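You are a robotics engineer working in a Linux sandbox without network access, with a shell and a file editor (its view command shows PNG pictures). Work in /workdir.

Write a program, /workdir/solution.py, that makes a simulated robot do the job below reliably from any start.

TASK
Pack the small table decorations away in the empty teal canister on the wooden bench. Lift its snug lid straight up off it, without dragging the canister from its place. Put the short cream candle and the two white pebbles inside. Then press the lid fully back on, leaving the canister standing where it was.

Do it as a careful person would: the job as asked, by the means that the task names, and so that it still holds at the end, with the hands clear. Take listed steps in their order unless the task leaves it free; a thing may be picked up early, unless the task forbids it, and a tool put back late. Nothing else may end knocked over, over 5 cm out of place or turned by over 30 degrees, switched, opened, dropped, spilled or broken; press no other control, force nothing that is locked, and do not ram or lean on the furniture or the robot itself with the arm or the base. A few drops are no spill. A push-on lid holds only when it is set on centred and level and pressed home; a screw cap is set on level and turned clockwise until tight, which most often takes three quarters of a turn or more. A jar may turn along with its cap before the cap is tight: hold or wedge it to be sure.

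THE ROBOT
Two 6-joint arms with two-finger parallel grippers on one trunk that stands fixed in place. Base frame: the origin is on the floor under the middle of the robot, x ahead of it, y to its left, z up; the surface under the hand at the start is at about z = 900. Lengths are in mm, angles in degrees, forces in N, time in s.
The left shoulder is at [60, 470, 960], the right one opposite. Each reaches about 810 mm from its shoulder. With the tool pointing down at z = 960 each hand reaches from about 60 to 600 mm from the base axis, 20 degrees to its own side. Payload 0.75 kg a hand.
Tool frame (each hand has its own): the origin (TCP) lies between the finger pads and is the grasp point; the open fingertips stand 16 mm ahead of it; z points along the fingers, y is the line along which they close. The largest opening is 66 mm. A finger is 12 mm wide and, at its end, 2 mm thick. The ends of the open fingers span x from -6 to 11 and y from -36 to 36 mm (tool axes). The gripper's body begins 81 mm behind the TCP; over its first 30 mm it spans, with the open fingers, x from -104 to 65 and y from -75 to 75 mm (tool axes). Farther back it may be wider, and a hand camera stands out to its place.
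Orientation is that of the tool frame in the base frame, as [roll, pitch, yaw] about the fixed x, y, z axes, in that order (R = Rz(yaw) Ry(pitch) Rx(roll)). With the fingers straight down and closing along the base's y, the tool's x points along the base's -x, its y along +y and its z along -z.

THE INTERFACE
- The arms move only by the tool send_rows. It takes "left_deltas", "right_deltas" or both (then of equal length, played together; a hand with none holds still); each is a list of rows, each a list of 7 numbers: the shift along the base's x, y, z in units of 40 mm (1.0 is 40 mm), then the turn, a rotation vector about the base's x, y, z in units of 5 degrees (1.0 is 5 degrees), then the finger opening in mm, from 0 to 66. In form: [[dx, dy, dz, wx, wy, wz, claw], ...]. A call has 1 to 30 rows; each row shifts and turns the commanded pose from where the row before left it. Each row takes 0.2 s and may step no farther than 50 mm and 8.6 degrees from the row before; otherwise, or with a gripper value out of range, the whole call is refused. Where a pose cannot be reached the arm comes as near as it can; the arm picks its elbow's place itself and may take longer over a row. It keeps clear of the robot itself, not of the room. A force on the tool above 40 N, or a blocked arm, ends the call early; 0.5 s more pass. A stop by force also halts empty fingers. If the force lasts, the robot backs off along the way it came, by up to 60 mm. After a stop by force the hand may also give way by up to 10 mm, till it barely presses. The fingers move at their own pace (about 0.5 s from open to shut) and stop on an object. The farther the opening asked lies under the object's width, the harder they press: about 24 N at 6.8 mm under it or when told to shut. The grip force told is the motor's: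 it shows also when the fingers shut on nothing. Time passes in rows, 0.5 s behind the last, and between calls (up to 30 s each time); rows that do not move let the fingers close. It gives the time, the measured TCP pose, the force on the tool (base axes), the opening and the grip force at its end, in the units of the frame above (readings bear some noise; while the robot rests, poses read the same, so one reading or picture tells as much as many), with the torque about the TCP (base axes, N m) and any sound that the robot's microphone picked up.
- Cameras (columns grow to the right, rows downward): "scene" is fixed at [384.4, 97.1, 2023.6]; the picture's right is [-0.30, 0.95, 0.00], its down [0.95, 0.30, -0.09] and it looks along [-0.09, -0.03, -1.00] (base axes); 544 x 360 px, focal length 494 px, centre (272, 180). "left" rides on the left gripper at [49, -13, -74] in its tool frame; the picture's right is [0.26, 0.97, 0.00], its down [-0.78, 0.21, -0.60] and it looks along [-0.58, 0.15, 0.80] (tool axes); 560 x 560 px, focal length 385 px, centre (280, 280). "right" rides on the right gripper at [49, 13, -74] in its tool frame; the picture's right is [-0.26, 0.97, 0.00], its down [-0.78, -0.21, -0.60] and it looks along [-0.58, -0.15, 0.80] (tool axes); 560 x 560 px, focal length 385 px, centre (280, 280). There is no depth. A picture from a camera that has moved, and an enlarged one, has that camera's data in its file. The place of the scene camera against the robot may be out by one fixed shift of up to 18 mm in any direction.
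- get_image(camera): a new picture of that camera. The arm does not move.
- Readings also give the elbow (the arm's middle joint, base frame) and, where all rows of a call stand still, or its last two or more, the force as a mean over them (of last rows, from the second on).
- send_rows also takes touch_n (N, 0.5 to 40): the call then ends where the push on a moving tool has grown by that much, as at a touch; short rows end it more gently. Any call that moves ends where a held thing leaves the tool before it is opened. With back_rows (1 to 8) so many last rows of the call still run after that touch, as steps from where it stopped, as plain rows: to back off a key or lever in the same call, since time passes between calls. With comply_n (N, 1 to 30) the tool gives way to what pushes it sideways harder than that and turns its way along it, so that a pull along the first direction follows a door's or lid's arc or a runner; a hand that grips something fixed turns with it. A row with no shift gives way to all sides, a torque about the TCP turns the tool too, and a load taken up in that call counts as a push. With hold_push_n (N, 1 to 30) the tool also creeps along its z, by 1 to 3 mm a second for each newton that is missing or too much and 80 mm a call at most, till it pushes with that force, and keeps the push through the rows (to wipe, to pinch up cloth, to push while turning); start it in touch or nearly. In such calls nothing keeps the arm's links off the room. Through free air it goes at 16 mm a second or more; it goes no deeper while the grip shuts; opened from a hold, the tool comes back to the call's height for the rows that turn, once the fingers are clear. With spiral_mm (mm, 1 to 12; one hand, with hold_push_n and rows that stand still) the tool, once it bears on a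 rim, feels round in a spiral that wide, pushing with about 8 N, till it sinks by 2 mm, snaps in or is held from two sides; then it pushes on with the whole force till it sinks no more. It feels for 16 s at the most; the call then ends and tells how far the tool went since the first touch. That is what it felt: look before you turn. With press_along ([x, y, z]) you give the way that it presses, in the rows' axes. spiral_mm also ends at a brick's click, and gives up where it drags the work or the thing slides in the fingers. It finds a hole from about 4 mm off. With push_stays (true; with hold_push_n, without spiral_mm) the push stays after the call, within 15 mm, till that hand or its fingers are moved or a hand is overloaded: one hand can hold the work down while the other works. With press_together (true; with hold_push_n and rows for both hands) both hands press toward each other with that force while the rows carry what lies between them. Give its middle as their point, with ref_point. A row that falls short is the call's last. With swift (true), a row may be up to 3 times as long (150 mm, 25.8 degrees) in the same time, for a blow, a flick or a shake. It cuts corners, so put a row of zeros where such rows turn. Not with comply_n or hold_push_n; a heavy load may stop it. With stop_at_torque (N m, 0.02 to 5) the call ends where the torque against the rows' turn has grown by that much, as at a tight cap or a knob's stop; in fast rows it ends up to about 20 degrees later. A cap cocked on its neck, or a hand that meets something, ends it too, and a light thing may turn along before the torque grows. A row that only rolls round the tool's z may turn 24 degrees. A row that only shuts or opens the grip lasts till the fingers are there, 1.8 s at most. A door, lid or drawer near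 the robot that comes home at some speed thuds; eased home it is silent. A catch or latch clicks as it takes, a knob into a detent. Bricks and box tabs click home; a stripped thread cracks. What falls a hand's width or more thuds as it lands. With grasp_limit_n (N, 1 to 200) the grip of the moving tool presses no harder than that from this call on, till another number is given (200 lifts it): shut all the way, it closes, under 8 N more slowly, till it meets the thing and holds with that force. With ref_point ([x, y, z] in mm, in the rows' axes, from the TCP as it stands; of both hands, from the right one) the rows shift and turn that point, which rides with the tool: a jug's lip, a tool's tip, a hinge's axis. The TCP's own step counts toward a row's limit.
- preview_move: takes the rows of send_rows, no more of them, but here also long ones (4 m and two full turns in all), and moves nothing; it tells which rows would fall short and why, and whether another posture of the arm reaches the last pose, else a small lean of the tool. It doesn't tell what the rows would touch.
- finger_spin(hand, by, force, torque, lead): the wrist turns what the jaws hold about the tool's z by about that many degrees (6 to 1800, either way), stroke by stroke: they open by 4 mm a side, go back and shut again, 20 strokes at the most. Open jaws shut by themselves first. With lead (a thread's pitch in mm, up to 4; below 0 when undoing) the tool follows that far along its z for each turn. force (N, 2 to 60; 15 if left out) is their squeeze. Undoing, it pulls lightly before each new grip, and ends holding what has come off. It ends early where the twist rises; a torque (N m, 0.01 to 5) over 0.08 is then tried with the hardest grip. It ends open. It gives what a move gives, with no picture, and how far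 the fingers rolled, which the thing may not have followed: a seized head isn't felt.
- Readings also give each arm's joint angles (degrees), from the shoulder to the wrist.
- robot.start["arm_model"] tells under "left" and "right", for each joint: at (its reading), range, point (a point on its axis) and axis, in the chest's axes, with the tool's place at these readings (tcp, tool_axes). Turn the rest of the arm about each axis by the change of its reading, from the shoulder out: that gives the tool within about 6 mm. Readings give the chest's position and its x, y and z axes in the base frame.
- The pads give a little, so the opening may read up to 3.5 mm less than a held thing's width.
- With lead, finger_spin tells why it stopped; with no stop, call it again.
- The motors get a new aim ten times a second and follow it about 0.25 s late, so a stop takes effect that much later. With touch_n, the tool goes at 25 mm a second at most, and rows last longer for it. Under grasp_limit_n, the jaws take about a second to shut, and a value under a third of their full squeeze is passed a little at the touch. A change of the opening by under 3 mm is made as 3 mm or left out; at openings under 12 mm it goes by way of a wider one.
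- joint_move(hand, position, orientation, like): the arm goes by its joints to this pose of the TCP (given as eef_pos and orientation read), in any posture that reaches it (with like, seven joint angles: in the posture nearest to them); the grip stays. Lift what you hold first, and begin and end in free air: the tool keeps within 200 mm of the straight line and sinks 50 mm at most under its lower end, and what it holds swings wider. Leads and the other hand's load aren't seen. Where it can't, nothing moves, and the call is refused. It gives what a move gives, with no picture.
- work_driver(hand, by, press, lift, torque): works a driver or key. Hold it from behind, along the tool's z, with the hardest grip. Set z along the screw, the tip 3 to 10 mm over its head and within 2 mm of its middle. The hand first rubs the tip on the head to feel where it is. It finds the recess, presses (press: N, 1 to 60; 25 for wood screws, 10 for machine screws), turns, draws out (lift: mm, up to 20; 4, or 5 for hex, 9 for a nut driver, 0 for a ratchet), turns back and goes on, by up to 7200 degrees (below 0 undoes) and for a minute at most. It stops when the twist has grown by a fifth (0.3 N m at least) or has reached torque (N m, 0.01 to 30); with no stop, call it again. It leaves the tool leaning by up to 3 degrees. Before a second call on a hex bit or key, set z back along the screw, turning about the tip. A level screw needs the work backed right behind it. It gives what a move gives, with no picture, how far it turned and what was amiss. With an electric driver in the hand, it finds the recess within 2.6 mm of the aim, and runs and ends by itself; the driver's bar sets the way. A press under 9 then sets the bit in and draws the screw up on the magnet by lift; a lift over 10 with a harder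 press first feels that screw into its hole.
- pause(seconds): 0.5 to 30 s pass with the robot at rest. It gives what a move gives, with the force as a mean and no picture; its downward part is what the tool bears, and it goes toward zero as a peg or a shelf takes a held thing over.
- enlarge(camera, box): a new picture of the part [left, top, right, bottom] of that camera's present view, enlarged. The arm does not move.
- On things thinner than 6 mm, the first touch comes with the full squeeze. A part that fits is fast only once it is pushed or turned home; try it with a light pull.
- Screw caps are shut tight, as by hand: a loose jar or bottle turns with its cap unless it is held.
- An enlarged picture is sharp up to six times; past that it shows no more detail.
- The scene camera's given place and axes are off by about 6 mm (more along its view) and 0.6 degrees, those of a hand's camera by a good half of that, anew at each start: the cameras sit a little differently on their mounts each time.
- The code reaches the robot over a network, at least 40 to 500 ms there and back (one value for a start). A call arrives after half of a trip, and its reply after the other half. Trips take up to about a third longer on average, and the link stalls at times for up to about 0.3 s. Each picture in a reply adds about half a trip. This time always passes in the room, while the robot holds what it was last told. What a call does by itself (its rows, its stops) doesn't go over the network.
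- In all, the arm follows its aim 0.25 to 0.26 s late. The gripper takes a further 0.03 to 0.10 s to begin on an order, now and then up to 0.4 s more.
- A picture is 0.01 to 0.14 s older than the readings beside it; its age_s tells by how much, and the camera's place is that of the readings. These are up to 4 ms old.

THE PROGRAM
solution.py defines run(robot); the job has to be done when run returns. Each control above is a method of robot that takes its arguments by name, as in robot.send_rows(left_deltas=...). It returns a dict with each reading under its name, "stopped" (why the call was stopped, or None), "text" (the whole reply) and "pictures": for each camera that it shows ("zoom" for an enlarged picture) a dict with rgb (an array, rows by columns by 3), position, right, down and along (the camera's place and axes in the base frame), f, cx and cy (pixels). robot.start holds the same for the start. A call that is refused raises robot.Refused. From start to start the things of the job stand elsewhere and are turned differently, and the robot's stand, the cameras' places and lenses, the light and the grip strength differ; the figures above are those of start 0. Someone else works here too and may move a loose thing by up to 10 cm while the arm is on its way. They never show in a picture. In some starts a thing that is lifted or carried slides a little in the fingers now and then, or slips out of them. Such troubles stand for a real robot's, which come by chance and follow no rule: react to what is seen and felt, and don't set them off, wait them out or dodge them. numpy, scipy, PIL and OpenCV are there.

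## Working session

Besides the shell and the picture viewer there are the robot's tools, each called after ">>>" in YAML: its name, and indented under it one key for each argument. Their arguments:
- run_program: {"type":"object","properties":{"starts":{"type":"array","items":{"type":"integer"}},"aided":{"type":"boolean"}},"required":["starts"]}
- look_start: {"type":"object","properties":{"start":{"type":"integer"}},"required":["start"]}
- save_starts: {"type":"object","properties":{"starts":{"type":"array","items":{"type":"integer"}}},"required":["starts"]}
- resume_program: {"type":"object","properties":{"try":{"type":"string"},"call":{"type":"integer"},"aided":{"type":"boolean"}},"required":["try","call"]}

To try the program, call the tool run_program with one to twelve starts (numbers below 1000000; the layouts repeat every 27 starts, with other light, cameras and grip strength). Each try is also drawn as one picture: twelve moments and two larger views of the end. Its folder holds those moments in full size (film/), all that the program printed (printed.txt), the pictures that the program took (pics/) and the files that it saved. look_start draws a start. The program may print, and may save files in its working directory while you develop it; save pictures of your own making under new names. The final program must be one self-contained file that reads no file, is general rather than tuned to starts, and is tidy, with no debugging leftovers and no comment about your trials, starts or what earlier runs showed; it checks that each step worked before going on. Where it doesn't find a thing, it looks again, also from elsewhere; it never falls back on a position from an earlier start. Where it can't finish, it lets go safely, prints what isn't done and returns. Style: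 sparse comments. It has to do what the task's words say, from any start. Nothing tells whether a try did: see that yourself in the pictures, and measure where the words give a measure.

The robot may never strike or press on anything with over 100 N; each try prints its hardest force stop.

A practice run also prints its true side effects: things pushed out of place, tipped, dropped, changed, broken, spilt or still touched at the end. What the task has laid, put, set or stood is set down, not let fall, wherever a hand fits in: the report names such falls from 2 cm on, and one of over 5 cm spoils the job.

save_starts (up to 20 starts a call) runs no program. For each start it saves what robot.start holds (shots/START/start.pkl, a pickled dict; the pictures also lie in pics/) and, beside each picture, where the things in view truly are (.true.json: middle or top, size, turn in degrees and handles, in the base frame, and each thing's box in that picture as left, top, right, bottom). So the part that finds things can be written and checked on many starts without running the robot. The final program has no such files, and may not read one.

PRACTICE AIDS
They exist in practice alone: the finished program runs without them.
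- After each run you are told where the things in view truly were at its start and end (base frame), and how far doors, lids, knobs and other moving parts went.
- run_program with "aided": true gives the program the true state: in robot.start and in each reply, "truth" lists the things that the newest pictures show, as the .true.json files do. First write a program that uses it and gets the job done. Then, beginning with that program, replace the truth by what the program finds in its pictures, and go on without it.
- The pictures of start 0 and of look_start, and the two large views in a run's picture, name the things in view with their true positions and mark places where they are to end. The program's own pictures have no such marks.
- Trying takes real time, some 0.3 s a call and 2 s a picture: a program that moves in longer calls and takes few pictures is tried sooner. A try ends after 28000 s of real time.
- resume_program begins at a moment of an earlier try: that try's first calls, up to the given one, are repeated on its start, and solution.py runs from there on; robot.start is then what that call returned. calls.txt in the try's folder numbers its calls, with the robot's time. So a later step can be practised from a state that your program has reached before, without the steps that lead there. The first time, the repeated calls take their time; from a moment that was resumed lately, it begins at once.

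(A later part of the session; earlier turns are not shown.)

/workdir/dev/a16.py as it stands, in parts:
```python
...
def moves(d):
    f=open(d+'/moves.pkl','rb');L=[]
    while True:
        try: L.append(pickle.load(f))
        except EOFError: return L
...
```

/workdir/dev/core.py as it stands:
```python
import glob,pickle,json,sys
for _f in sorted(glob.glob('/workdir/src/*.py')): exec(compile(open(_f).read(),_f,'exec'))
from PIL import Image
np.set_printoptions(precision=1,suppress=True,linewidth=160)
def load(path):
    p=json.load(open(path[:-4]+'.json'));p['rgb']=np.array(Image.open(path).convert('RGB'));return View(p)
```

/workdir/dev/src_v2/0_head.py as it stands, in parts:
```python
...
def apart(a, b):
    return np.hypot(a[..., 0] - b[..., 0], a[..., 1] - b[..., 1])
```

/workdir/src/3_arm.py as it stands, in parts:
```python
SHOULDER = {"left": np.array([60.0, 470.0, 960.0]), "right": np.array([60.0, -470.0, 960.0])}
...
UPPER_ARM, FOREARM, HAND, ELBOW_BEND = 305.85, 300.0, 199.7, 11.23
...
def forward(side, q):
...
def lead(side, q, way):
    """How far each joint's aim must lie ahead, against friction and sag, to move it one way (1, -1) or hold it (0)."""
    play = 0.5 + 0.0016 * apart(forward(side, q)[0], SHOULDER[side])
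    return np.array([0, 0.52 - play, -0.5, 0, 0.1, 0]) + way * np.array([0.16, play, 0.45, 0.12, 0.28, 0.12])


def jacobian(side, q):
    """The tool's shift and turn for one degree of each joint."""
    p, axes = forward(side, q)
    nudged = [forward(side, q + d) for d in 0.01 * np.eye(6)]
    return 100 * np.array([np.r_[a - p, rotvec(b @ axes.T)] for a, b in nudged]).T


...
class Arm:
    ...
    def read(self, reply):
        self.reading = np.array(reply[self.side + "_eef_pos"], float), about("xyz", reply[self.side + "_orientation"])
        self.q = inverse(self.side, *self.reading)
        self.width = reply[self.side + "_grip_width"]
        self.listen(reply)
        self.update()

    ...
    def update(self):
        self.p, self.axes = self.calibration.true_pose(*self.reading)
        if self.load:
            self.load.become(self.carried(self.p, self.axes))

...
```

View /tmp/a.png

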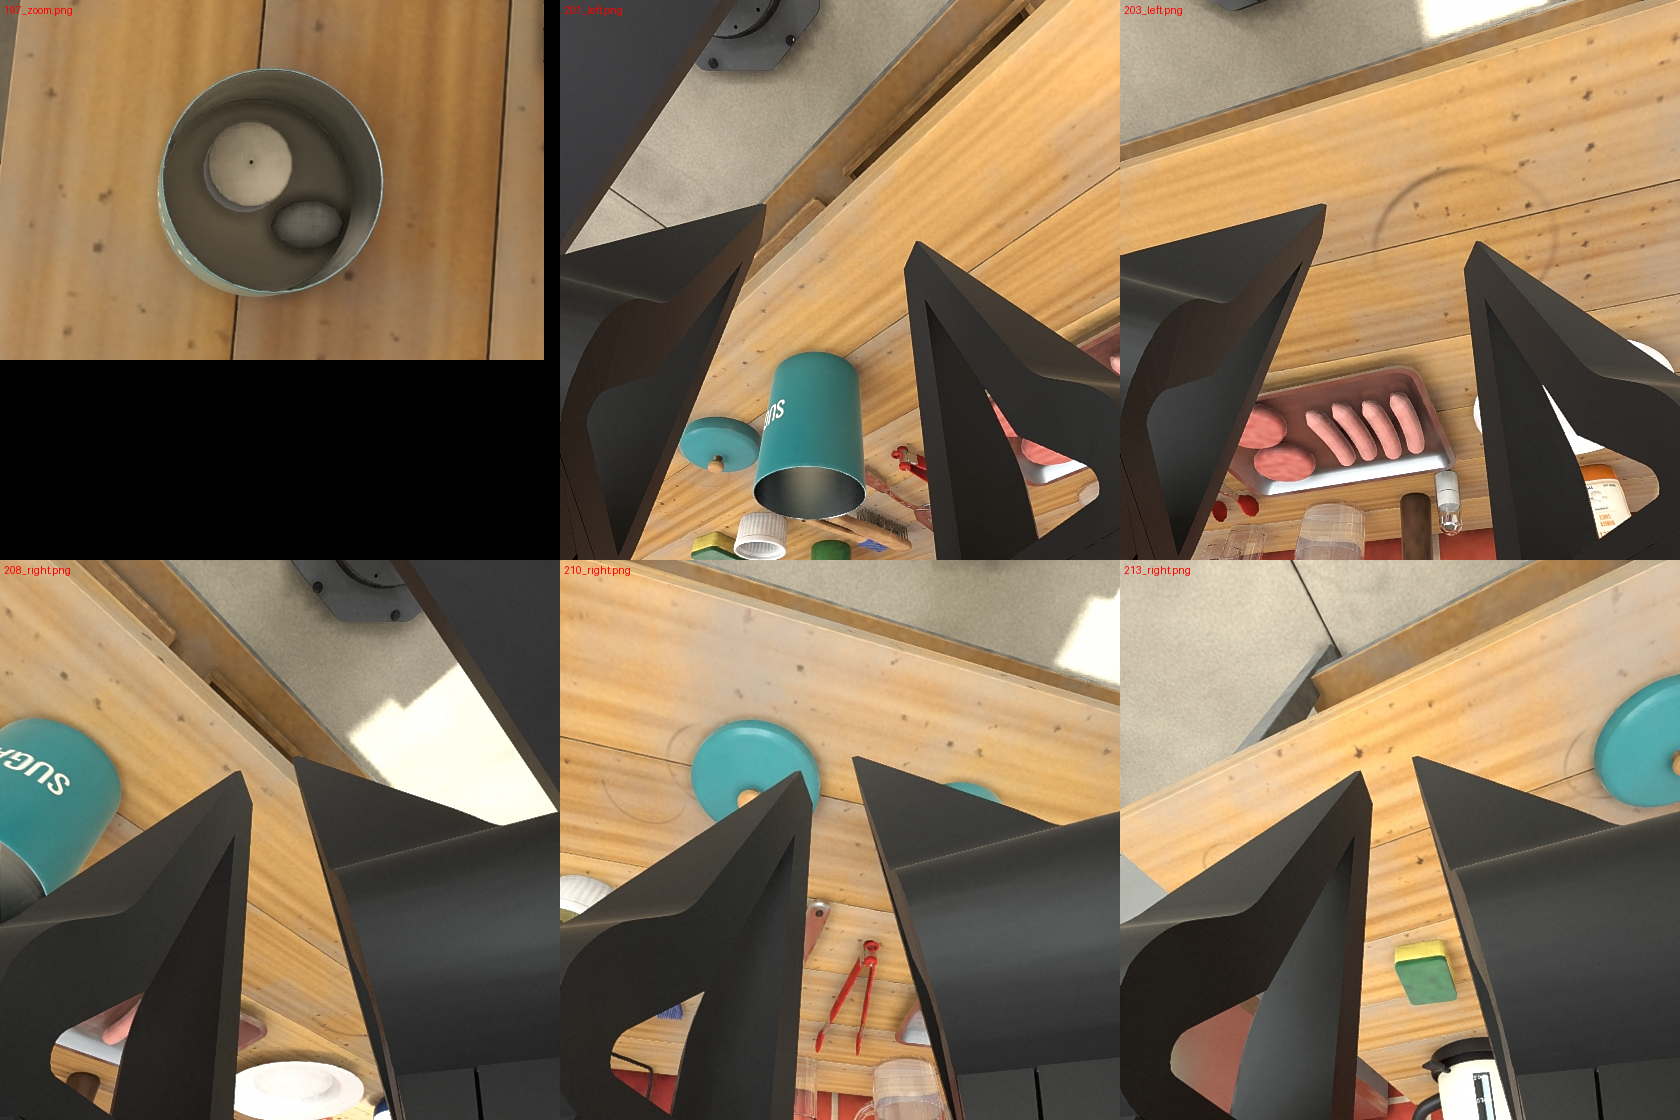

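View /tmp/b.png

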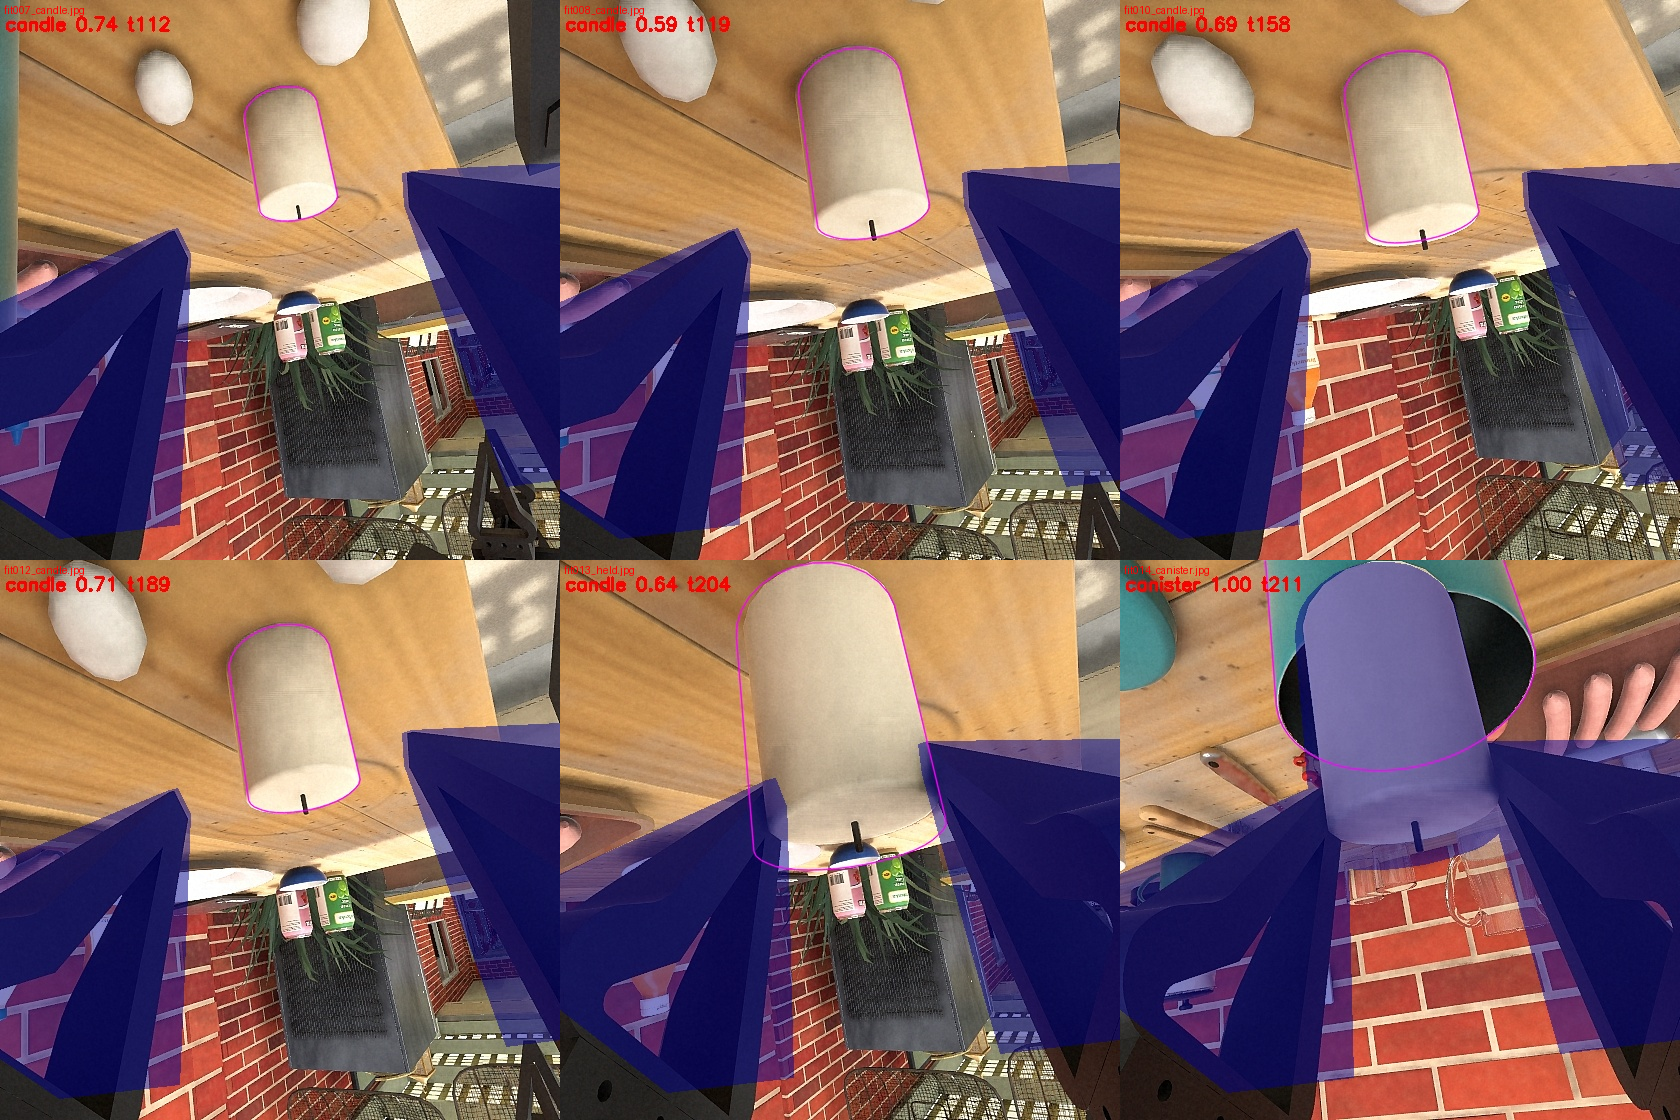

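View /workdir/runs/019_start6/film.png

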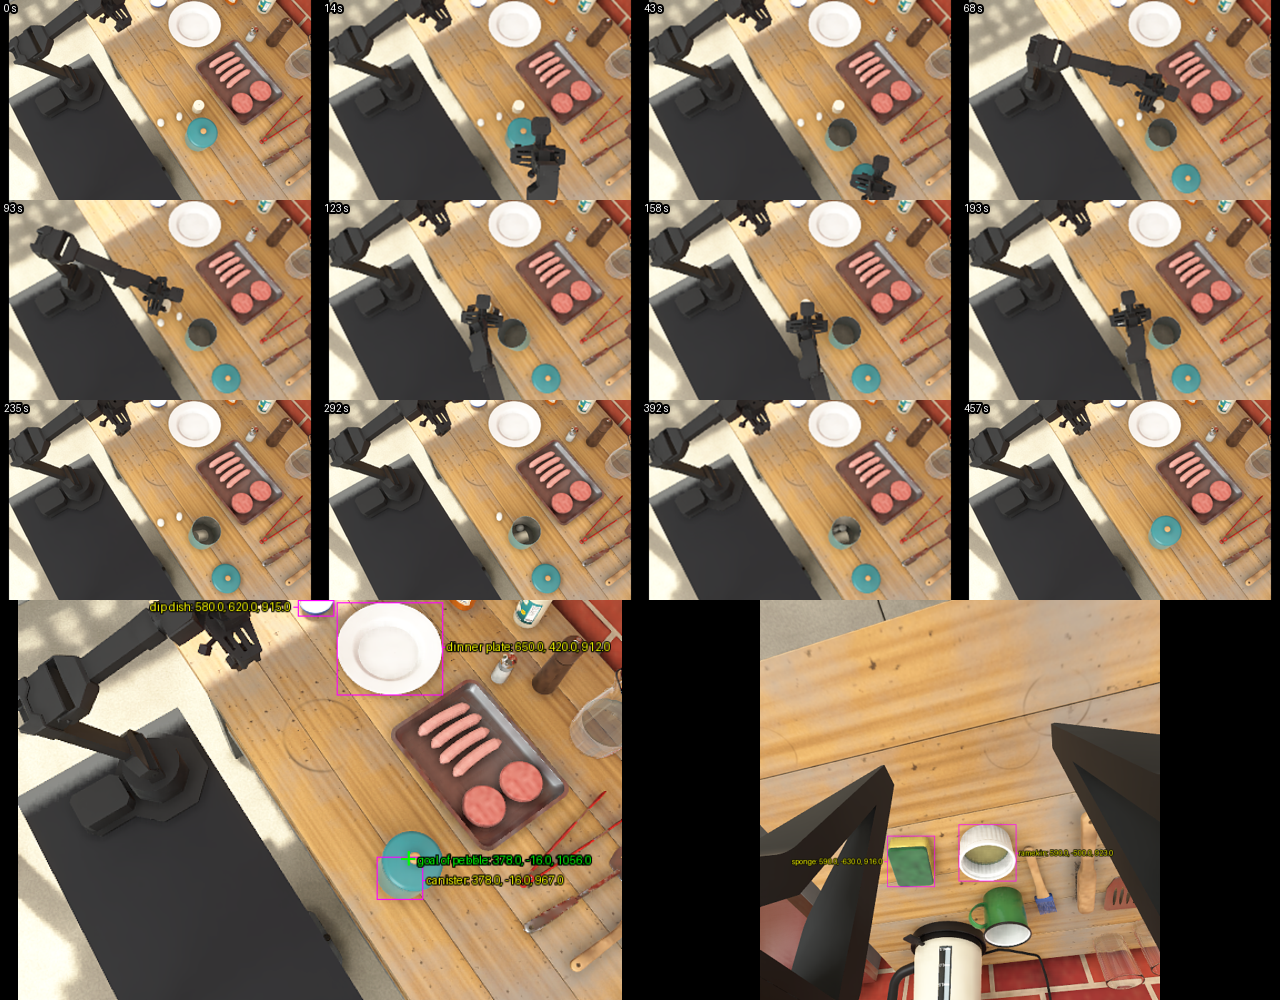

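```bash
cd /workdir; awk '$0 ~ /1[012][0-9]\.[0-9]/' runs/019_start6/calls.txt | cut -c1-200 | head -40; ls runs/019_start6/film
```

```text
70 101.9 s send_rows
71 108.8 s send_rows
72 111.7 s send_rows
73 112.0 s get_image
74 115.8 s send_rows
75 119.0 s send_rows
76 119.2 s get_image
77 122.9 s send_rows
78 123.8 s send_rows
79 124.8 s send_rows
80 125.8 s send_rows
81 126.7 s send_rows
82 128.0 s send_rows
83 129.4 s send_rows
00_0s.png
01_14s.png
02_43s.png
03_68s.png
04_93s.png
05_123s.png
06_158s.png
07_193s.png
08_235s.png
09_292s.png
10_392s.png
11_457s.png
```

```bash
cd /workdir; python3 -c "
from PIL import Image
ims=[Image.open('runs/019_start6/film/'+f) for f in ('04_93s.png','05_123s.png','06_158s.png')]
print(ims[0].size)
w,h=ims[0].size
W=Image.new('RGB',(1680,700))
for k,i in enumerate(ims): W.paste(i.crop((int(w*.4),int(h*.38),int(w*.4)+w*2//6,h)).resize((560,700),Image.LANCZOS),(560*k,0))
W.save('/tmp/a.png')"; cd dev; python3 - <<'EOF'
from core import *
f=open('../runs/019_start6/moves.pkl','rb')
while True:
    try: m=pickle.load(f)
    except EOFError: break
    if 100<m['t']<130 or 185<m['t']<205: print(m['t'],m['n'],'goal',m['goal'],'q',m['q'],'err',m['err'])
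EOF
```

```text
(640, 400)
101.9 18 goal [ -1.4 -21.8  93.6  -5.6 104.6   2.1] q [ -1.1 -21.9  93.7  -5.6 104.6   2.6] err [-0.6  1.1 -0.4]
111.7 40 goal [67.3 20.7 77.8  0.1 42.7 -1.2] q [67.5 20.9 77.6  0.1 42.5 -1.7] err [-1.7  2.2 -0.1]
115.8 3 goal [67.5 20.4 74.5  0.  46.  -1.7] q [67.6 19.9 74.6  0.1 46.5 -1.6] err [-1.5 -2.   3.4]
119.0 11 goal [67.4 33.9 62.5 -0.4 44.6 -0.6] q [67.3 34.  62.8 -1.3 43.8 -1. ] err [ 4.6 -0.6 -1.5]
122.9 5 goal [ 73.5  39.9  55.3 -25.4  46.4  36.6] q [ 73.7  39.3  54.8 -25.8  46.5  34.8] err [-0.9  1.2 10.3]
123.8 1 goal [ 73.5  40.1  54.1 -25.6  46.5  34.8] q [ 73.5  40.1  53.6 -25.9  46.7  35. ] err [1.  0.6 3.9]
124.8 1 goal [ 73.4  40.9  53.3 -25.5  46.5  34.8] q [ 73.5  40.8  52.7 -25.9  46.5  34.3] err [0.1 1.9 6.7]
125.8 1 goal [ 73.2  41.8  52.6 -25.3  46.5  34.9] q [ 73.3  41.2  52.  -25.3  46.2  33.7] err [-0.   2.  10.8]
129.4 3 goal [ 74.7  34.4  57.  -24.9  50.2  36. ] q [ 74.6  34.7  57.2 -24.6  50.4  38.1] err [-0.2 -0.6 -5.3]
189.3 10 goal [67.4 33.6 62.6 -0.2 44.6 -0.8] q [67.4 34.1 63.  -0.2 44.  -1.2] err [ 0.5  0.4 -6.6]
193.4 3 goal [67.4 40.5 51.4 -0.3 48.9 -0.7] q [67.4 40.7 51.6 -0.3 49.1 -1. ] err [-0.1 -1.  -3.4]
194.3 1 goal [67.4 41.5 50.6 -0.3 49.2 -1. ] q [67.4 41.8 50.3 -0.3 49.3 -1. ] err [ 0.1  0.5 -0.6]
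195.3 1 goal [67.4 42.4 49.6 -0.3 49.2 -0.9] q [67.4 42.7 49.3 -0.3 49.4 -1. ] err [ 0.1  0.4 -1.1]
196.2 1 goal [67.4 43.3 48.6 -0.3 49.3 -0.9] q [67.5 43.5 48.2 -0.3 49.7 -1. ] err [-0.1  0.1 -0.3]
197.2 1 goal [67.5 44.2 47.5 -0.3 49.4 -0.8] q [67.4 44.1 47.6 -0.3 49.4 -1. ] err [ 0.  -0.3  0.6]
198.2 1 goal [67.5 45.2 46.4 -0.3 49.5 -0.8] q [67.5 45.2 46.1 -0.3 49.4 -1. ] err [0.3 0.8 1.1]
199.2 1 goal [67.5 46.1 45.2 -0.3 49.6 -0.7] q [67.5 46.2 45.  -0.5 49.9 -1. ] err [ 0.4 -0.2 -0.3]
200.1 1 goal [67.5 47.1 44.  -0.3 49.8 -0.6] q [67.4 47.  44.1 -0.4 50.  -1.1] err [ 0.2 -1.2 -0.9]
203.8 7 goal [67.5 45.5 43.  -0.3 50.8 -0.6] q [67.5 44.9 42.7 -0.2 51.  -1. ] err [ 0.3 -0.1  9.7]
```

View /tmp/a.png

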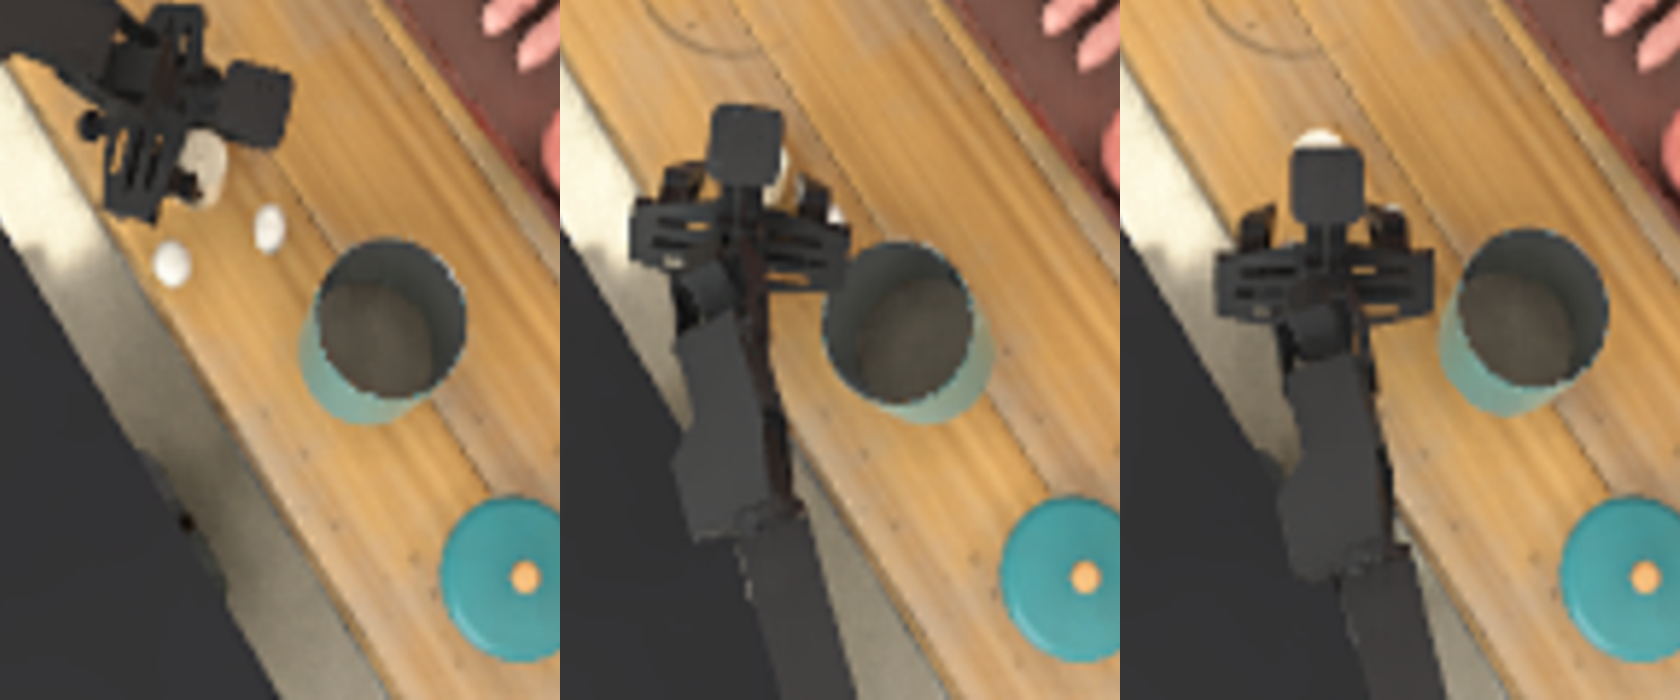

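```bash
cd /workdir; cat dev/t2.py; echo ------; cat dev/t1.py
```

```text
exec(open('/workdir/dev/core.py').read())
import time
class Rb: pass
def ch(arm, c): return 'c%.1f sw%.0f l%.0f' % (c.cost, (tool_bearing(c.axes) - arm.facing(c.p)+180)%360-180, slant(c.axes[:, 2]) * np.sign(c.axes[2, 0] * -1 + 1e-9))
def take(arm,t,g):
    arm.p,arm.axes=g.p,g.axes;arm.load=t;arm.plumb=t.axes.T@UP
    arm.hold=replace(t,p=arm.axes.T@(t.p-arm.p),axes=arm.axes.T@t.axes,on_canister=False);arm.width=np.ptp(t.solids()[-1]@g.axes[:,1])-1
def put(arm,c):
    arm.load.become(arm.carried(c.p,c.axes));arm.load=None
ims=[]
for s in map(int,sys.argv[1:]) if len(sys.argv)>1 else range(20):
    rb=Rb();rb.start=pickle.load(open(f'/workdir/shots/{s}/start.pkl','rb'));v=View(rb.start['pictures']['scene']);t0=time.time()
    B=Bench([v]);L,R=Arm(rb,'left'),Arm(rb,'right')
    lid=spot(v,'lid')[0];lid.p[2]=1021;can=Thing('canister',at_height(lid.p,900));items=spot(v,'candle')[:1]+spot(v,'pebble')[:2]
    P=Planner(v,[can,lid]+items)
    im=B.plan(v);im[:P.front-200,:,2]=255;im[P.back-200:,:,2]=255;print('strip',P.front,P.back,P.back-P.front,end=' ')
    g=P.grasp(R,lid,0,0);take(R,lid,g);aside=can.p+[0,-190,0];c=P.place(R,aside,lambda l:apart(l.p,aside)/40);put(R,c)
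    print(s,'can',can.p[:2],'m%.2f'%lid.match,'lid',ch(R,g),'->',(lid.p-can.p)[:2],ch(R,c))
    cv2.circle(im,(int(lid.p[1]+640),int(lid.p[0]-200)),56,(0,255,255),2);inside=None
    for t in items:
        pc=lambda t:P.grasp(R,t,PACKING_LEAN[t.kind]).cost
        o='   %s %s direct %.1f'%(t.kind,t.p[:2],pc(t))
        if pc(t)>AWKWARD:
            g=P.grasp(L,t,RELAY_LEAN,10.);o+=' | L '+ch(L,g)
            if g.cost<np.inf:
                take(L,t,g);P.things.remove(t);c=P.place(L,can.p*[1,0,1],pc);put(L,c);P.things.append(t);o+=' -> %s %s'%(t.p[:2],ch(L,c))
                cv2.circle(im,(int(t.p[1]+640),int(t.p[0]-200)),20,(255,0,255),2)
        g=P.grasp(R,t,PACKING_LEAN[t.kind]);take(R,t,g);w=P.way_in(R,can,inside);put(R,w);P.things.remove(t)
        o+=' | R '+ch(R,g)+' w%.0f | in '%R.width+ch(R,w)+' %s'%(t.p-can.p)
        if t.kind=='candle':inside=t
        else:o+=' d%.0f'%apart(t.p,inside.p)
        print(o)
    print('   %.1fs'%(time.time()-t0));ims.append(cv2.resize(im,None,fx=.33,fy=.33,interpolation=cv2.INTER_AREA))
while len(ims)%4:ims.append(ims[0]*0)
Image.fromarray(np.vstack([np.hstack(ims[k:k+4]) for k in range(0,len(ims),4)])).save('/workdir/dev/v.png')
------
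exec(open('/workdir/dev/core.py').read())
sys.path.insert(0,'/workdir/dev');from tab import truth
import time
for s in range(20):
    st=pickle.load(open(f'/workdir/shots/{s}/start.pkl','rb'));v=View(st['pictures']['scene']);T=truth(s);t0=time.time()
    print(s,end=' ')
    for kind in ('lid','candle','pebble'):
        tt=[np.array(t['centre']) for t in T if t['name']==kind.replace('lid','canister')]
        for f in spot(v,kind):
            d=min([f.p[:2]-t[:2] for t in tt],key=norm) if tt else f.p[:2]
            print(f"| {kind[:4]}{'~' if f.lying() else ''} {f.match:.2f} {d.round(0) if norm(d)<40 else 'XX'+str(f.p[:2].round())}",end=' ')
            if kind=='lid':print('z%.0f'%f.p[2],end=' ')
    print('%.1fs'%(time.time()-t0))
```

```bash
cd /workdir/dev; cat a16.py; python3 a16.py ../runs/019_start*
```

```text
from core import *
np.set_printoptions(precision=2,suppress=True)
def moves(d):
    f=open(d+'/moves.pkl','rb');L=[]
    while True:
        try: L.append(pickle.load(f))
        except EOFError: return L
if __name__=='__main__':
  for d in sys.argv[1:]:
    L=moves(d)
    for side in ('right','left'):
      for name,sel in (('step',lambda l:l['n']==1),('long',lambda l:l['n']>3)):
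        M=[l for l in L if sel(l) and l['side']==side]
        if len(M)<4: continue
        E=np.array([l['err'] for l in M]); need=np.array([l['bias']+l['goal']-l['q'] for l in M]);W=np.array([l['way'] for l in M])
        print(d[-12:],side[0],name,len(M),'rms',np.sqrt((E**2).mean(0)),'max',abs(E).max(0),' need+',np.array([np.median(need[W[:,j]>0,j]) if (W[:,j]>0).any() else 0 for j in range(6)]),'need-',np.array([np.median(need[W[:,j]<0,j]) if (W[:,j]<0).any() else 0 for j in range(6)]))
s/019_start0 r step 66 rms [0.51 0.61 1.49] max [1.31 1.88 5.27]  need+ [ 0.03 -1.1   0.42  0.03 -0.3  -0.02] need- [ 0.17 -0.91  0.51  0.13 -0.28  0.03]
s/019_start0 r long 43 rms [1.19 0.86 2.83] max [3.37 1.98 6.63]  need+ [ 0.03 -1.03  0.44 -0.02 -0.2  -0.09] need- [ 0.11 -0.82  0.26  0.26 -0.15  0.03]
s/019_start0 l step 32 rms [0.76 0.52 1.44] max [1.84 1.25 3.52]  need+ [ 0.08 -0.77  0.06  0.08  0.   -0.1 ] need- [ 0.04  0.   -0.2  -0.21  0.01 -0.28]
s/019_start0 l long 14 rms [0.93 0.82 2.82] max [2.42 1.45 6.68]  need+ [ 0.07 -0.5   0.03 -0.02  0.05  0.05] need- [ 0.03 -0.34 -0.12 -0.01 -0.11 -0.02]
s/019_start1 r step 69 rms [0.68 0.74 2.01] max [1.76 1.6  6.57]  need+ [-0.11 -0.88  0.26 -0.13 -0.31 -0.05] need- [-0.02 -0.87  0.13  0.04 -0.2   0.06]
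s/019_start1 r long 43 rms [1.6  1.14 4.89] max [ 4.32  2.67 10.56]  need+ [-0.05 -0.94  0.17 -0.11 -0.32 -0.07] need- [-0.01 -0.25  0.25  0.03 -0.18 -0.12]
s/019_start1 l step 51 rms [0.69 0.83 1.22] max [1.35 1.66 2.64]  need+ [ 0.01 -0.84  0.27  0.16  0.17 -0.35] need- [ 0.08 -0.62  0.14  0.07 -0.05 -0.04]
s/019_start1 l long 18 rms [1.41 1.37 3.58] max [3.26 3.26 7.53]  need+ [ 0.03 -0.76  0.25  0.15  0.    0.06] need- [ 0.09 -0.42 -0.16  0.2  -0.19 -0.06]
s/019_start3 r step 67 rms [0.54 0.66 1.47] max [1.58 2.38 5.27]  need+ [ 0.08 -0.61 -0.07 -0.25 -0.16  0.13] need- [ 0.07 -0.49 -0.07 -0.01  0.06  0.35]
s/019_start3 r long 44 rms [0.9  1.06 3.36] max [2.25 2.9  9.29]  need+ [ 0.12 -0.46 -0.13 -0.14  0.03  0.31] need- [ 0.04 -0.19 -0.29 -0.14 -0.07 -0.01]
s/019_start3 l step 47 rms [0.77 0.67 1.36] max [1.62 1.57 3.6 ]  need+ [-0.01 -0.68  0.1  -0.01  0.02  0.03] need- [-0.05 -0.68  0.22 -0.06 -0.17  0.13]
s/019_start3 l long 18 rms [1.13 0.78 2.88] max [2.26 2.05 6.77]  need+ [-0.03 -0.48 -0.01  0.04 -0.16  0.16] need- [-0.06 -0.42  0.17  0.01 -0.17 -0.02]
s/019_start4 r step 74 rms [0.69 0.79 1.26] max [2.01 1.89 2.9 ]  need+ [ 0.03 -0.75  0.11 -0.23 -0.21 -0.15] need- [ 0.05 -0.7   0.    0.15 -0.09  0.1 ]
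s/019_start4 r long 43 rms [1.66 1.37 2.51] max [4.74 3.55 5.67]  need+ [ 0.08 -0.64 -0.19 -0.05 -0.02  0.03] need- [ 0.09 -0.26 -0.26  0.04 -0.05  0.02]
s/019_start4 l step 50 rms [0.64 0.85 1.19] max [1.56 2.03 3.17]  need+ [-0.04 -0.66  0.06  0.03  0.14 -0.2 ] need- [-0.05  0.    0.14  0.01 -0.04  0.16]
s/019_start4 l long 19 rms [1.23 1.07 2.36] max [2.36 2.47 6.04]  need+ [ 0.06 -0.56  0.08  0.1  -0.02  0.13] need- [-0.13 -0.39 -0.13 -0.1  -0.2  -0.2 ]
s/019_start6 r step 67 rms [0.58 0.8  2.37] max [ 1.5   2.16 10.79]  need+ [-0.02 -0.95  0.38 -0.15 -0.2  -0.02] need- [ 0.03 -0.69  0.4   0.03 -0.25  0.22]
s/019_start6 r long 50 rms [1.51 1.18 4.68] max [ 4.6   3.01 10.3 ]  need+ [-0.08 -0.83  0.22 -0.04 -0.25 -0.05] need- [ 0.03 -0.33  0.32  0.19 -0.06 -0.06]
s/019_start6 l step 29 rms [0.51 0.74 1.42] max [1.04 1.7  2.87]  need+ [-0.01 -0.82 -0.05 -0.05  0.39 -0.14] need- [ 0.03 -0.63  0.15 -0.09  0.13  0.26]
s/019_start6 l long 12 rms [0.98 0.74 3.55] max [1.49 1.1  5.89]  need+ [ 0.12 -0.6  -0.12  0.19 -0.07 -0.04] need- [-0.03 -0.35 -0.06  0.08 -0.18 -0.15]
s/019_start9 r step 35 rms [0.8  0.74 2.55] max [1.53 1.61 5.3 ]  need+ [ 0.03 -1.01  0.06 -0.1  -0.19  0.11] need- [ 0.05 -0.57  0.18  0.08  0.05  0.04]
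s/019_start9 r long 58 rms [1.64 1.02 3.93] max [4.04 2.56 9.83]  need+ [ 0.02 -0.7  -0.31 -0.19 -0.12 -0.16] need- [-0.06 -0.04 -0.34 -0.    0.41 -0.01]
s/019_start9 l step 28 rms [0.87 0.75 2.96] max [2.15 1.89 8.69]  need+ [-0.07 -0.99 -0.03 -0.03  0.19 -0.17] need- [ 0.03 -0.68  0.18  0.05 -0.07  0.  ]
s/019_start9 l long 49 rms [1.46 1.06 3.44] max [3.24 2.35 6.85]  need+ [ 0.06 -0.59 -0.15 -0.15  0.07  0.  ] need- [-0.13 -0.17 -0.32  0.04  0.11 -0.06]
```

```bash
cd /workdir/dev; cat > a17.py <<'EOF'
from a16 import *
rows=[]
for k,d in enumerate(sys.argv[1:]):
    prev={}
    for l in moves(d):
        pw=prev.get(l['side']); prev[l['side']]=l
        if pw is None or abs(l['err']).max()>9: continue
        l['run']=(k,l['side']); l['dq']=l['q']-pw['q']; l['rev']=l['way']!=pw['way']
        l['tot']=lead(l['side'],l['goal'],l['way'])+l['bias']+l['goal']-l['q']
        p,ax=forward(l['side'],l['goal']); l['d']=apart(p,SHOULDER[l['side']]); 
        l['dw']=apart(p-ax[:,2]*HAND,SHOULDER[l['side']]); l['J']=jacobian(l['side'],l['goal'])[2]
        rows.append(l)
runs=sorted({l['run'] for l in rows})
for j in range(6):
  for nm,sel in (('all',lambda l:True),('step',lambda l:l['n']==1),('long',lambda l:l['n']>3)):
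    M=[l for l in rows if l['way'][j]!=0 and l['dq'][j]*l['way'][j]>0.25 and sel(l)]
    w=np.array([l['way'][j] for l in M]); d=np.array([l['d'] for l in M])/100-5; y=np.array([l['tot'][j] for l in M])
    ld=np.array([{None:0,'lid':1,'candle':1,'pebble':0.3}[l['load']] for l in M])
    R=np.array([[l['run']==r for r in runs] for l in M],float)
    X=np.c_[w,w*d,d,ld,R]
    c=least_squares(lambda c:np.r_[X@c-y,0.01*c],np.zeros(X.shape[1]),loss='soft_l1',f_scale=0.2).x
    cur=np.array([l['tot'][j]-lead(l['side'],l['goal'],l['way'])[j] for l in M]); cur=cur-R@np.linalg.lstsq(R,cur,rcond=None)[0]
    print(j,nm,len(M),'play %.2f %+.3f/100mm | centre %.2f %+.3f/100mm load %.2f | sd runs %.2f res %.2f (now %.2f)'%(c[0],c[1],c[4:].mean(),c[2],c[3],c[4:].std(),np.std(X@c-y),cur.std()))
EOF
python3 a17.py ../runs/019_start* ../runs/018_start*
```

```text
0 all 542 play 0.16 -0.037/100mm | centre 0.05 -0.016/100mm load 0.04 | sd runs 0.10 res 0.16 (now 0.17)
0 step 64 play 0.09 -0.026/100mm | centre 0.04 -0.057/100mm load 0.01 | sd runs 0.11 res 0.10 (now 0.11)
0 long 412 play 0.16 -0.044/100mm | centre 0.05 -0.014/100mm load 0.03 | sd runs 0.11 res 0.17 (now 0.18)
1 all 1224 play 1.12 +0.177/100mm | centre -1.40 -0.318/100mm load -0.09 | sd runs 0.13 res 0.23 (now 0.34)
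1 step 626 play 1.13 +0.216/100mm | centre -1.45 -0.340/100mm load -0.03 | sd runs 0.14 res 0.21 (now 0.24)
1 long 484 play 1.13 +0.139/100mm | centre -1.36 -0.333/100mm load -0.11 | sd runs 0.13 res 0.24 (now 0.39)
2 all 1247 play 0.50 -0.028/100mm | centre -0.47 +0.034/100mm load 0.10 | sd runs 0.17 res 0.40 (now 0.40)
2 step 639 play 0.38 +0.028/100mm | centre -0.35 -0.075/100mm load 0.10 | sd runs 0.16 res 0.39 (now 0.40)
2 long 493 play 0.52 -0.031/100mm | centre -0.46 +0.054/100mm load 0.06 | sd runs 0.20 res 0.38 (now 0.39)
3 all 583 play 0.07 +0.003/100mm | centre -0.01 +0.007/100mm load -0.01 | sd runs 0.10 res 0.25 (now 0.25)
3 step 189 play 0.08 +0.017/100mm | centre -0.02 +0.066/100mm load 0.02 | sd runs 0.12 res 0.24 (now 0.24)
3 long 343 play 0.07 +0.004/100mm | centre -0.01 +0.002/100mm load -0.02 | sd runs 0.11 res 0.24 (now 0.24)
4 all 1376 play 0.25 -0.024/100mm | centre 0.02 -0.056/100mm load -0.13 | sd runs 0.11 res 0.29 (now 0.31)
4 step 753 play 0.18 +0.006/100mm | centre -0.04 -0.007/100mm load -0.13 | sd runs 0.12 res 0.29 (now 0.30)
4 long 513 play 0.27 -0.022/100mm | centre -0.00 -0.060/100mm load -0.11 | sd runs 0.12 res 0.29 (now 0.31)
5 all 620 play 0.13 +0.009/100mm | centre 0.07 +0.010/100mm load 0.04 | sd runs 0.16 res 0.31 (now 0.31)
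5 step 196 play 0.06 +0.069/100mm | centre 0.14 -0.079/100mm load -0.00 | sd runs 0.28 res 0.31 (now 0.32)
5 long 351 play 0.13 +0.003/100mm | centre 0.07 +0.020/100mm load -0.00 | sd runs 0.15 res 0.29 (now 0.29)
```

```bash
cd /workdir/dev; cat > a18.py <<'EOF'
exec(open('a17.py').read().split("for j in range(6):")[0])
import itertools
for j in (1,2,4):
    M=[l for l in rows if l['way'][j]!=0 and l['dq'][j]*l['way'][j]>0.25]
    w=np.array([l['way'][j] for l in M]); y=np.array([l['tot'][j] for l in M])
    R=np.array([[l['run']==r for r in runs] for l in M],float)
    F={'d':[l['d']/100-5 for l in M],'dw':[l['dw']/100-4.5 for l in M],'J1':[l['J'][1] for l in M],'J2':[l['J'][2] for l in M],'J4':[l['J'][4] for l in M],'q1':[l['goal'][1]/30 for l in M],'q2':[l['goal'][2]/30-2.5 for l in M],
       'fore':[np.cos(np.radians(l['goal'][1]+l['goal'][2]-90)) for l in M],'ld':[{None:0,'lid':1,'candle':1,'pebble':0.3}[l['load']] for l in M],'big':[min(abs(l['dq'][j]),4)/4 for l in M],'rev':[float(l['rev'][j]) for l in M],
       'w1':[l['way'][1] for l in M],'w2':[l['way'][2] for l in M],'w4':[l['way'][4] for l in M],'long':[float(l['n']>3) for l in M]}
    F={k:np.array(v,float) for k,v in F.items()};F.update({'w*'+k:w*v for k,v in F.items()})
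    used=[]
    def f(ks):
        X=np.c_[np.array([w]+[F[k] for k in ks]).T,R];c=np.linalg.lstsq(X,y,rcond=None)[0];return np.std(X@c-y),c[:len(ks)+1],c[len(ks)+1:].mean()
    print('joint',j,f([])[0])
    for _ in range(5):
        k=min((k for k in F if k not in used),key=lambda k:f(used+[k])[0]);used.append(k);r=f(used);print('  ',used,'%.3f'%r[0],r[1],'%.2f'%r[2])
EOF
python3 a18.py ../runs/019_start* ../runs/018_start*
```

```text
joint 1 0.409327650841162
   ['d'] 0.289 [ 1.1  -0.34] -1.39
   ['d', 'w*J1'] 0.236 [ 0.22 -0.32 -0.11] -1.43
   ['d', 'w*J1', 'big'] 0.229 [ 0.28 -0.31 -0.1   0.16] -1.50
   ['d', 'w*J1', 'big', 'q1'] 0.225 [ 0.25 -0.15 -0.1   0.16 -0.28] -1.32
   ['d', 'w*J1', 'big', 'q1', 'w4'] 0.223 [ 0.29 -0.14 -0.1   0.14 -0.31  0.03] -1.29
joint 2 0.39817218162873497
   ['big'] 0.395 [ 0.5  -0.15] -0.37
   ['big', 'w1'] 0.392 [ 0.49 -0.17 -0.05] -0.34
   ['big', 'w1', 'w4'] 0.389 [ 0.45 -0.13 -0.07 -0.07] -0.38
   ['big', 'w1', 'w4', 'ld'] 0.387 [ 0.44 -0.1  -0.06 -0.08  0.09] -0.42
   ['big', 'w1', 'w4', 'ld', 'w*dw'] 0.386 [ 0.43 -0.12 -0.07 -0.09  0.1  -0.04] -0.42
joint 4 0.30565303195839416
   ['J2'] 0.297 [0.25 0.15] 0.90
   ['J2', 'ld'] 0.293 [ 0.25  0.13 -0.12] 0.82
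   ['J2', 'ld', 'q1'] 0.292 [ 0.25  0.11 -0.12 -0.04] 0.74
   ['J2', 'ld', 'q1', 'd'] 0.290 [ 0.26  0.41 -0.13 -0.79  0.52] 3.01
   ['J2', 'ld', 'q1', 'd', 'w*fore'] 0.289 [ 1.25  0.43 -0.13 -0.87  0.57 -1.03] 3.21
```

```bash
cd /workdir/dev; cat > a19.py <<'EOF'
exec(open('a17.py').read().split("for j in range(6):")[0])
im=np.full((1000,1600,3),255,np.uint8)
for k,r in enumerate([r for r in runs if r[1]=='right'][:4]):
  for c,j in enumerate((2,4)):
    M=[l for l in rows if l['run']==r and l['way'][j]!=0 and l['dq'][j]*l['way'][j]>0.25]
    y=np.array([l['tot'][j]-lead(l['side'],l['goal'],l['way'])[j] for l in M]); y-=y.mean()
    print(r,j,'autocorr %.2f'%np.corrcoef(y[1:],y[:-1])[0,1])
    for l,v in zip(M,y):
        col=(255,0,0) if l['way'][j]>0 else (0,0,255)
        if c==0: cv2.circle(im,(int(l['t']*1.3),int(125+250*k-v*90)),3,col,-1)
        if c==0: cv2.circle(im,(int(700+(l['q'][j]-35)*11),int(125+250*k-v*90)),3,col,-1)
Image.fromarray(im).save('/tmp/a.png')
EOF
python3 a19.py ../runs/019_start*
```

```text
(0, 'right') 2 autocorr 0.12
(0, 'right') 4 autocorr 0.28
(1, 'right') 2 autocorr 0.49
(1, 'right') 4 autocorr 0.21
(2, 'right') 2 autocorr 0.39
(2, 'right') 4 autocorr 0.40
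(3, 'right') 2 autocorr 0.44
(3, 'right') 4 autocorr 0.33
```

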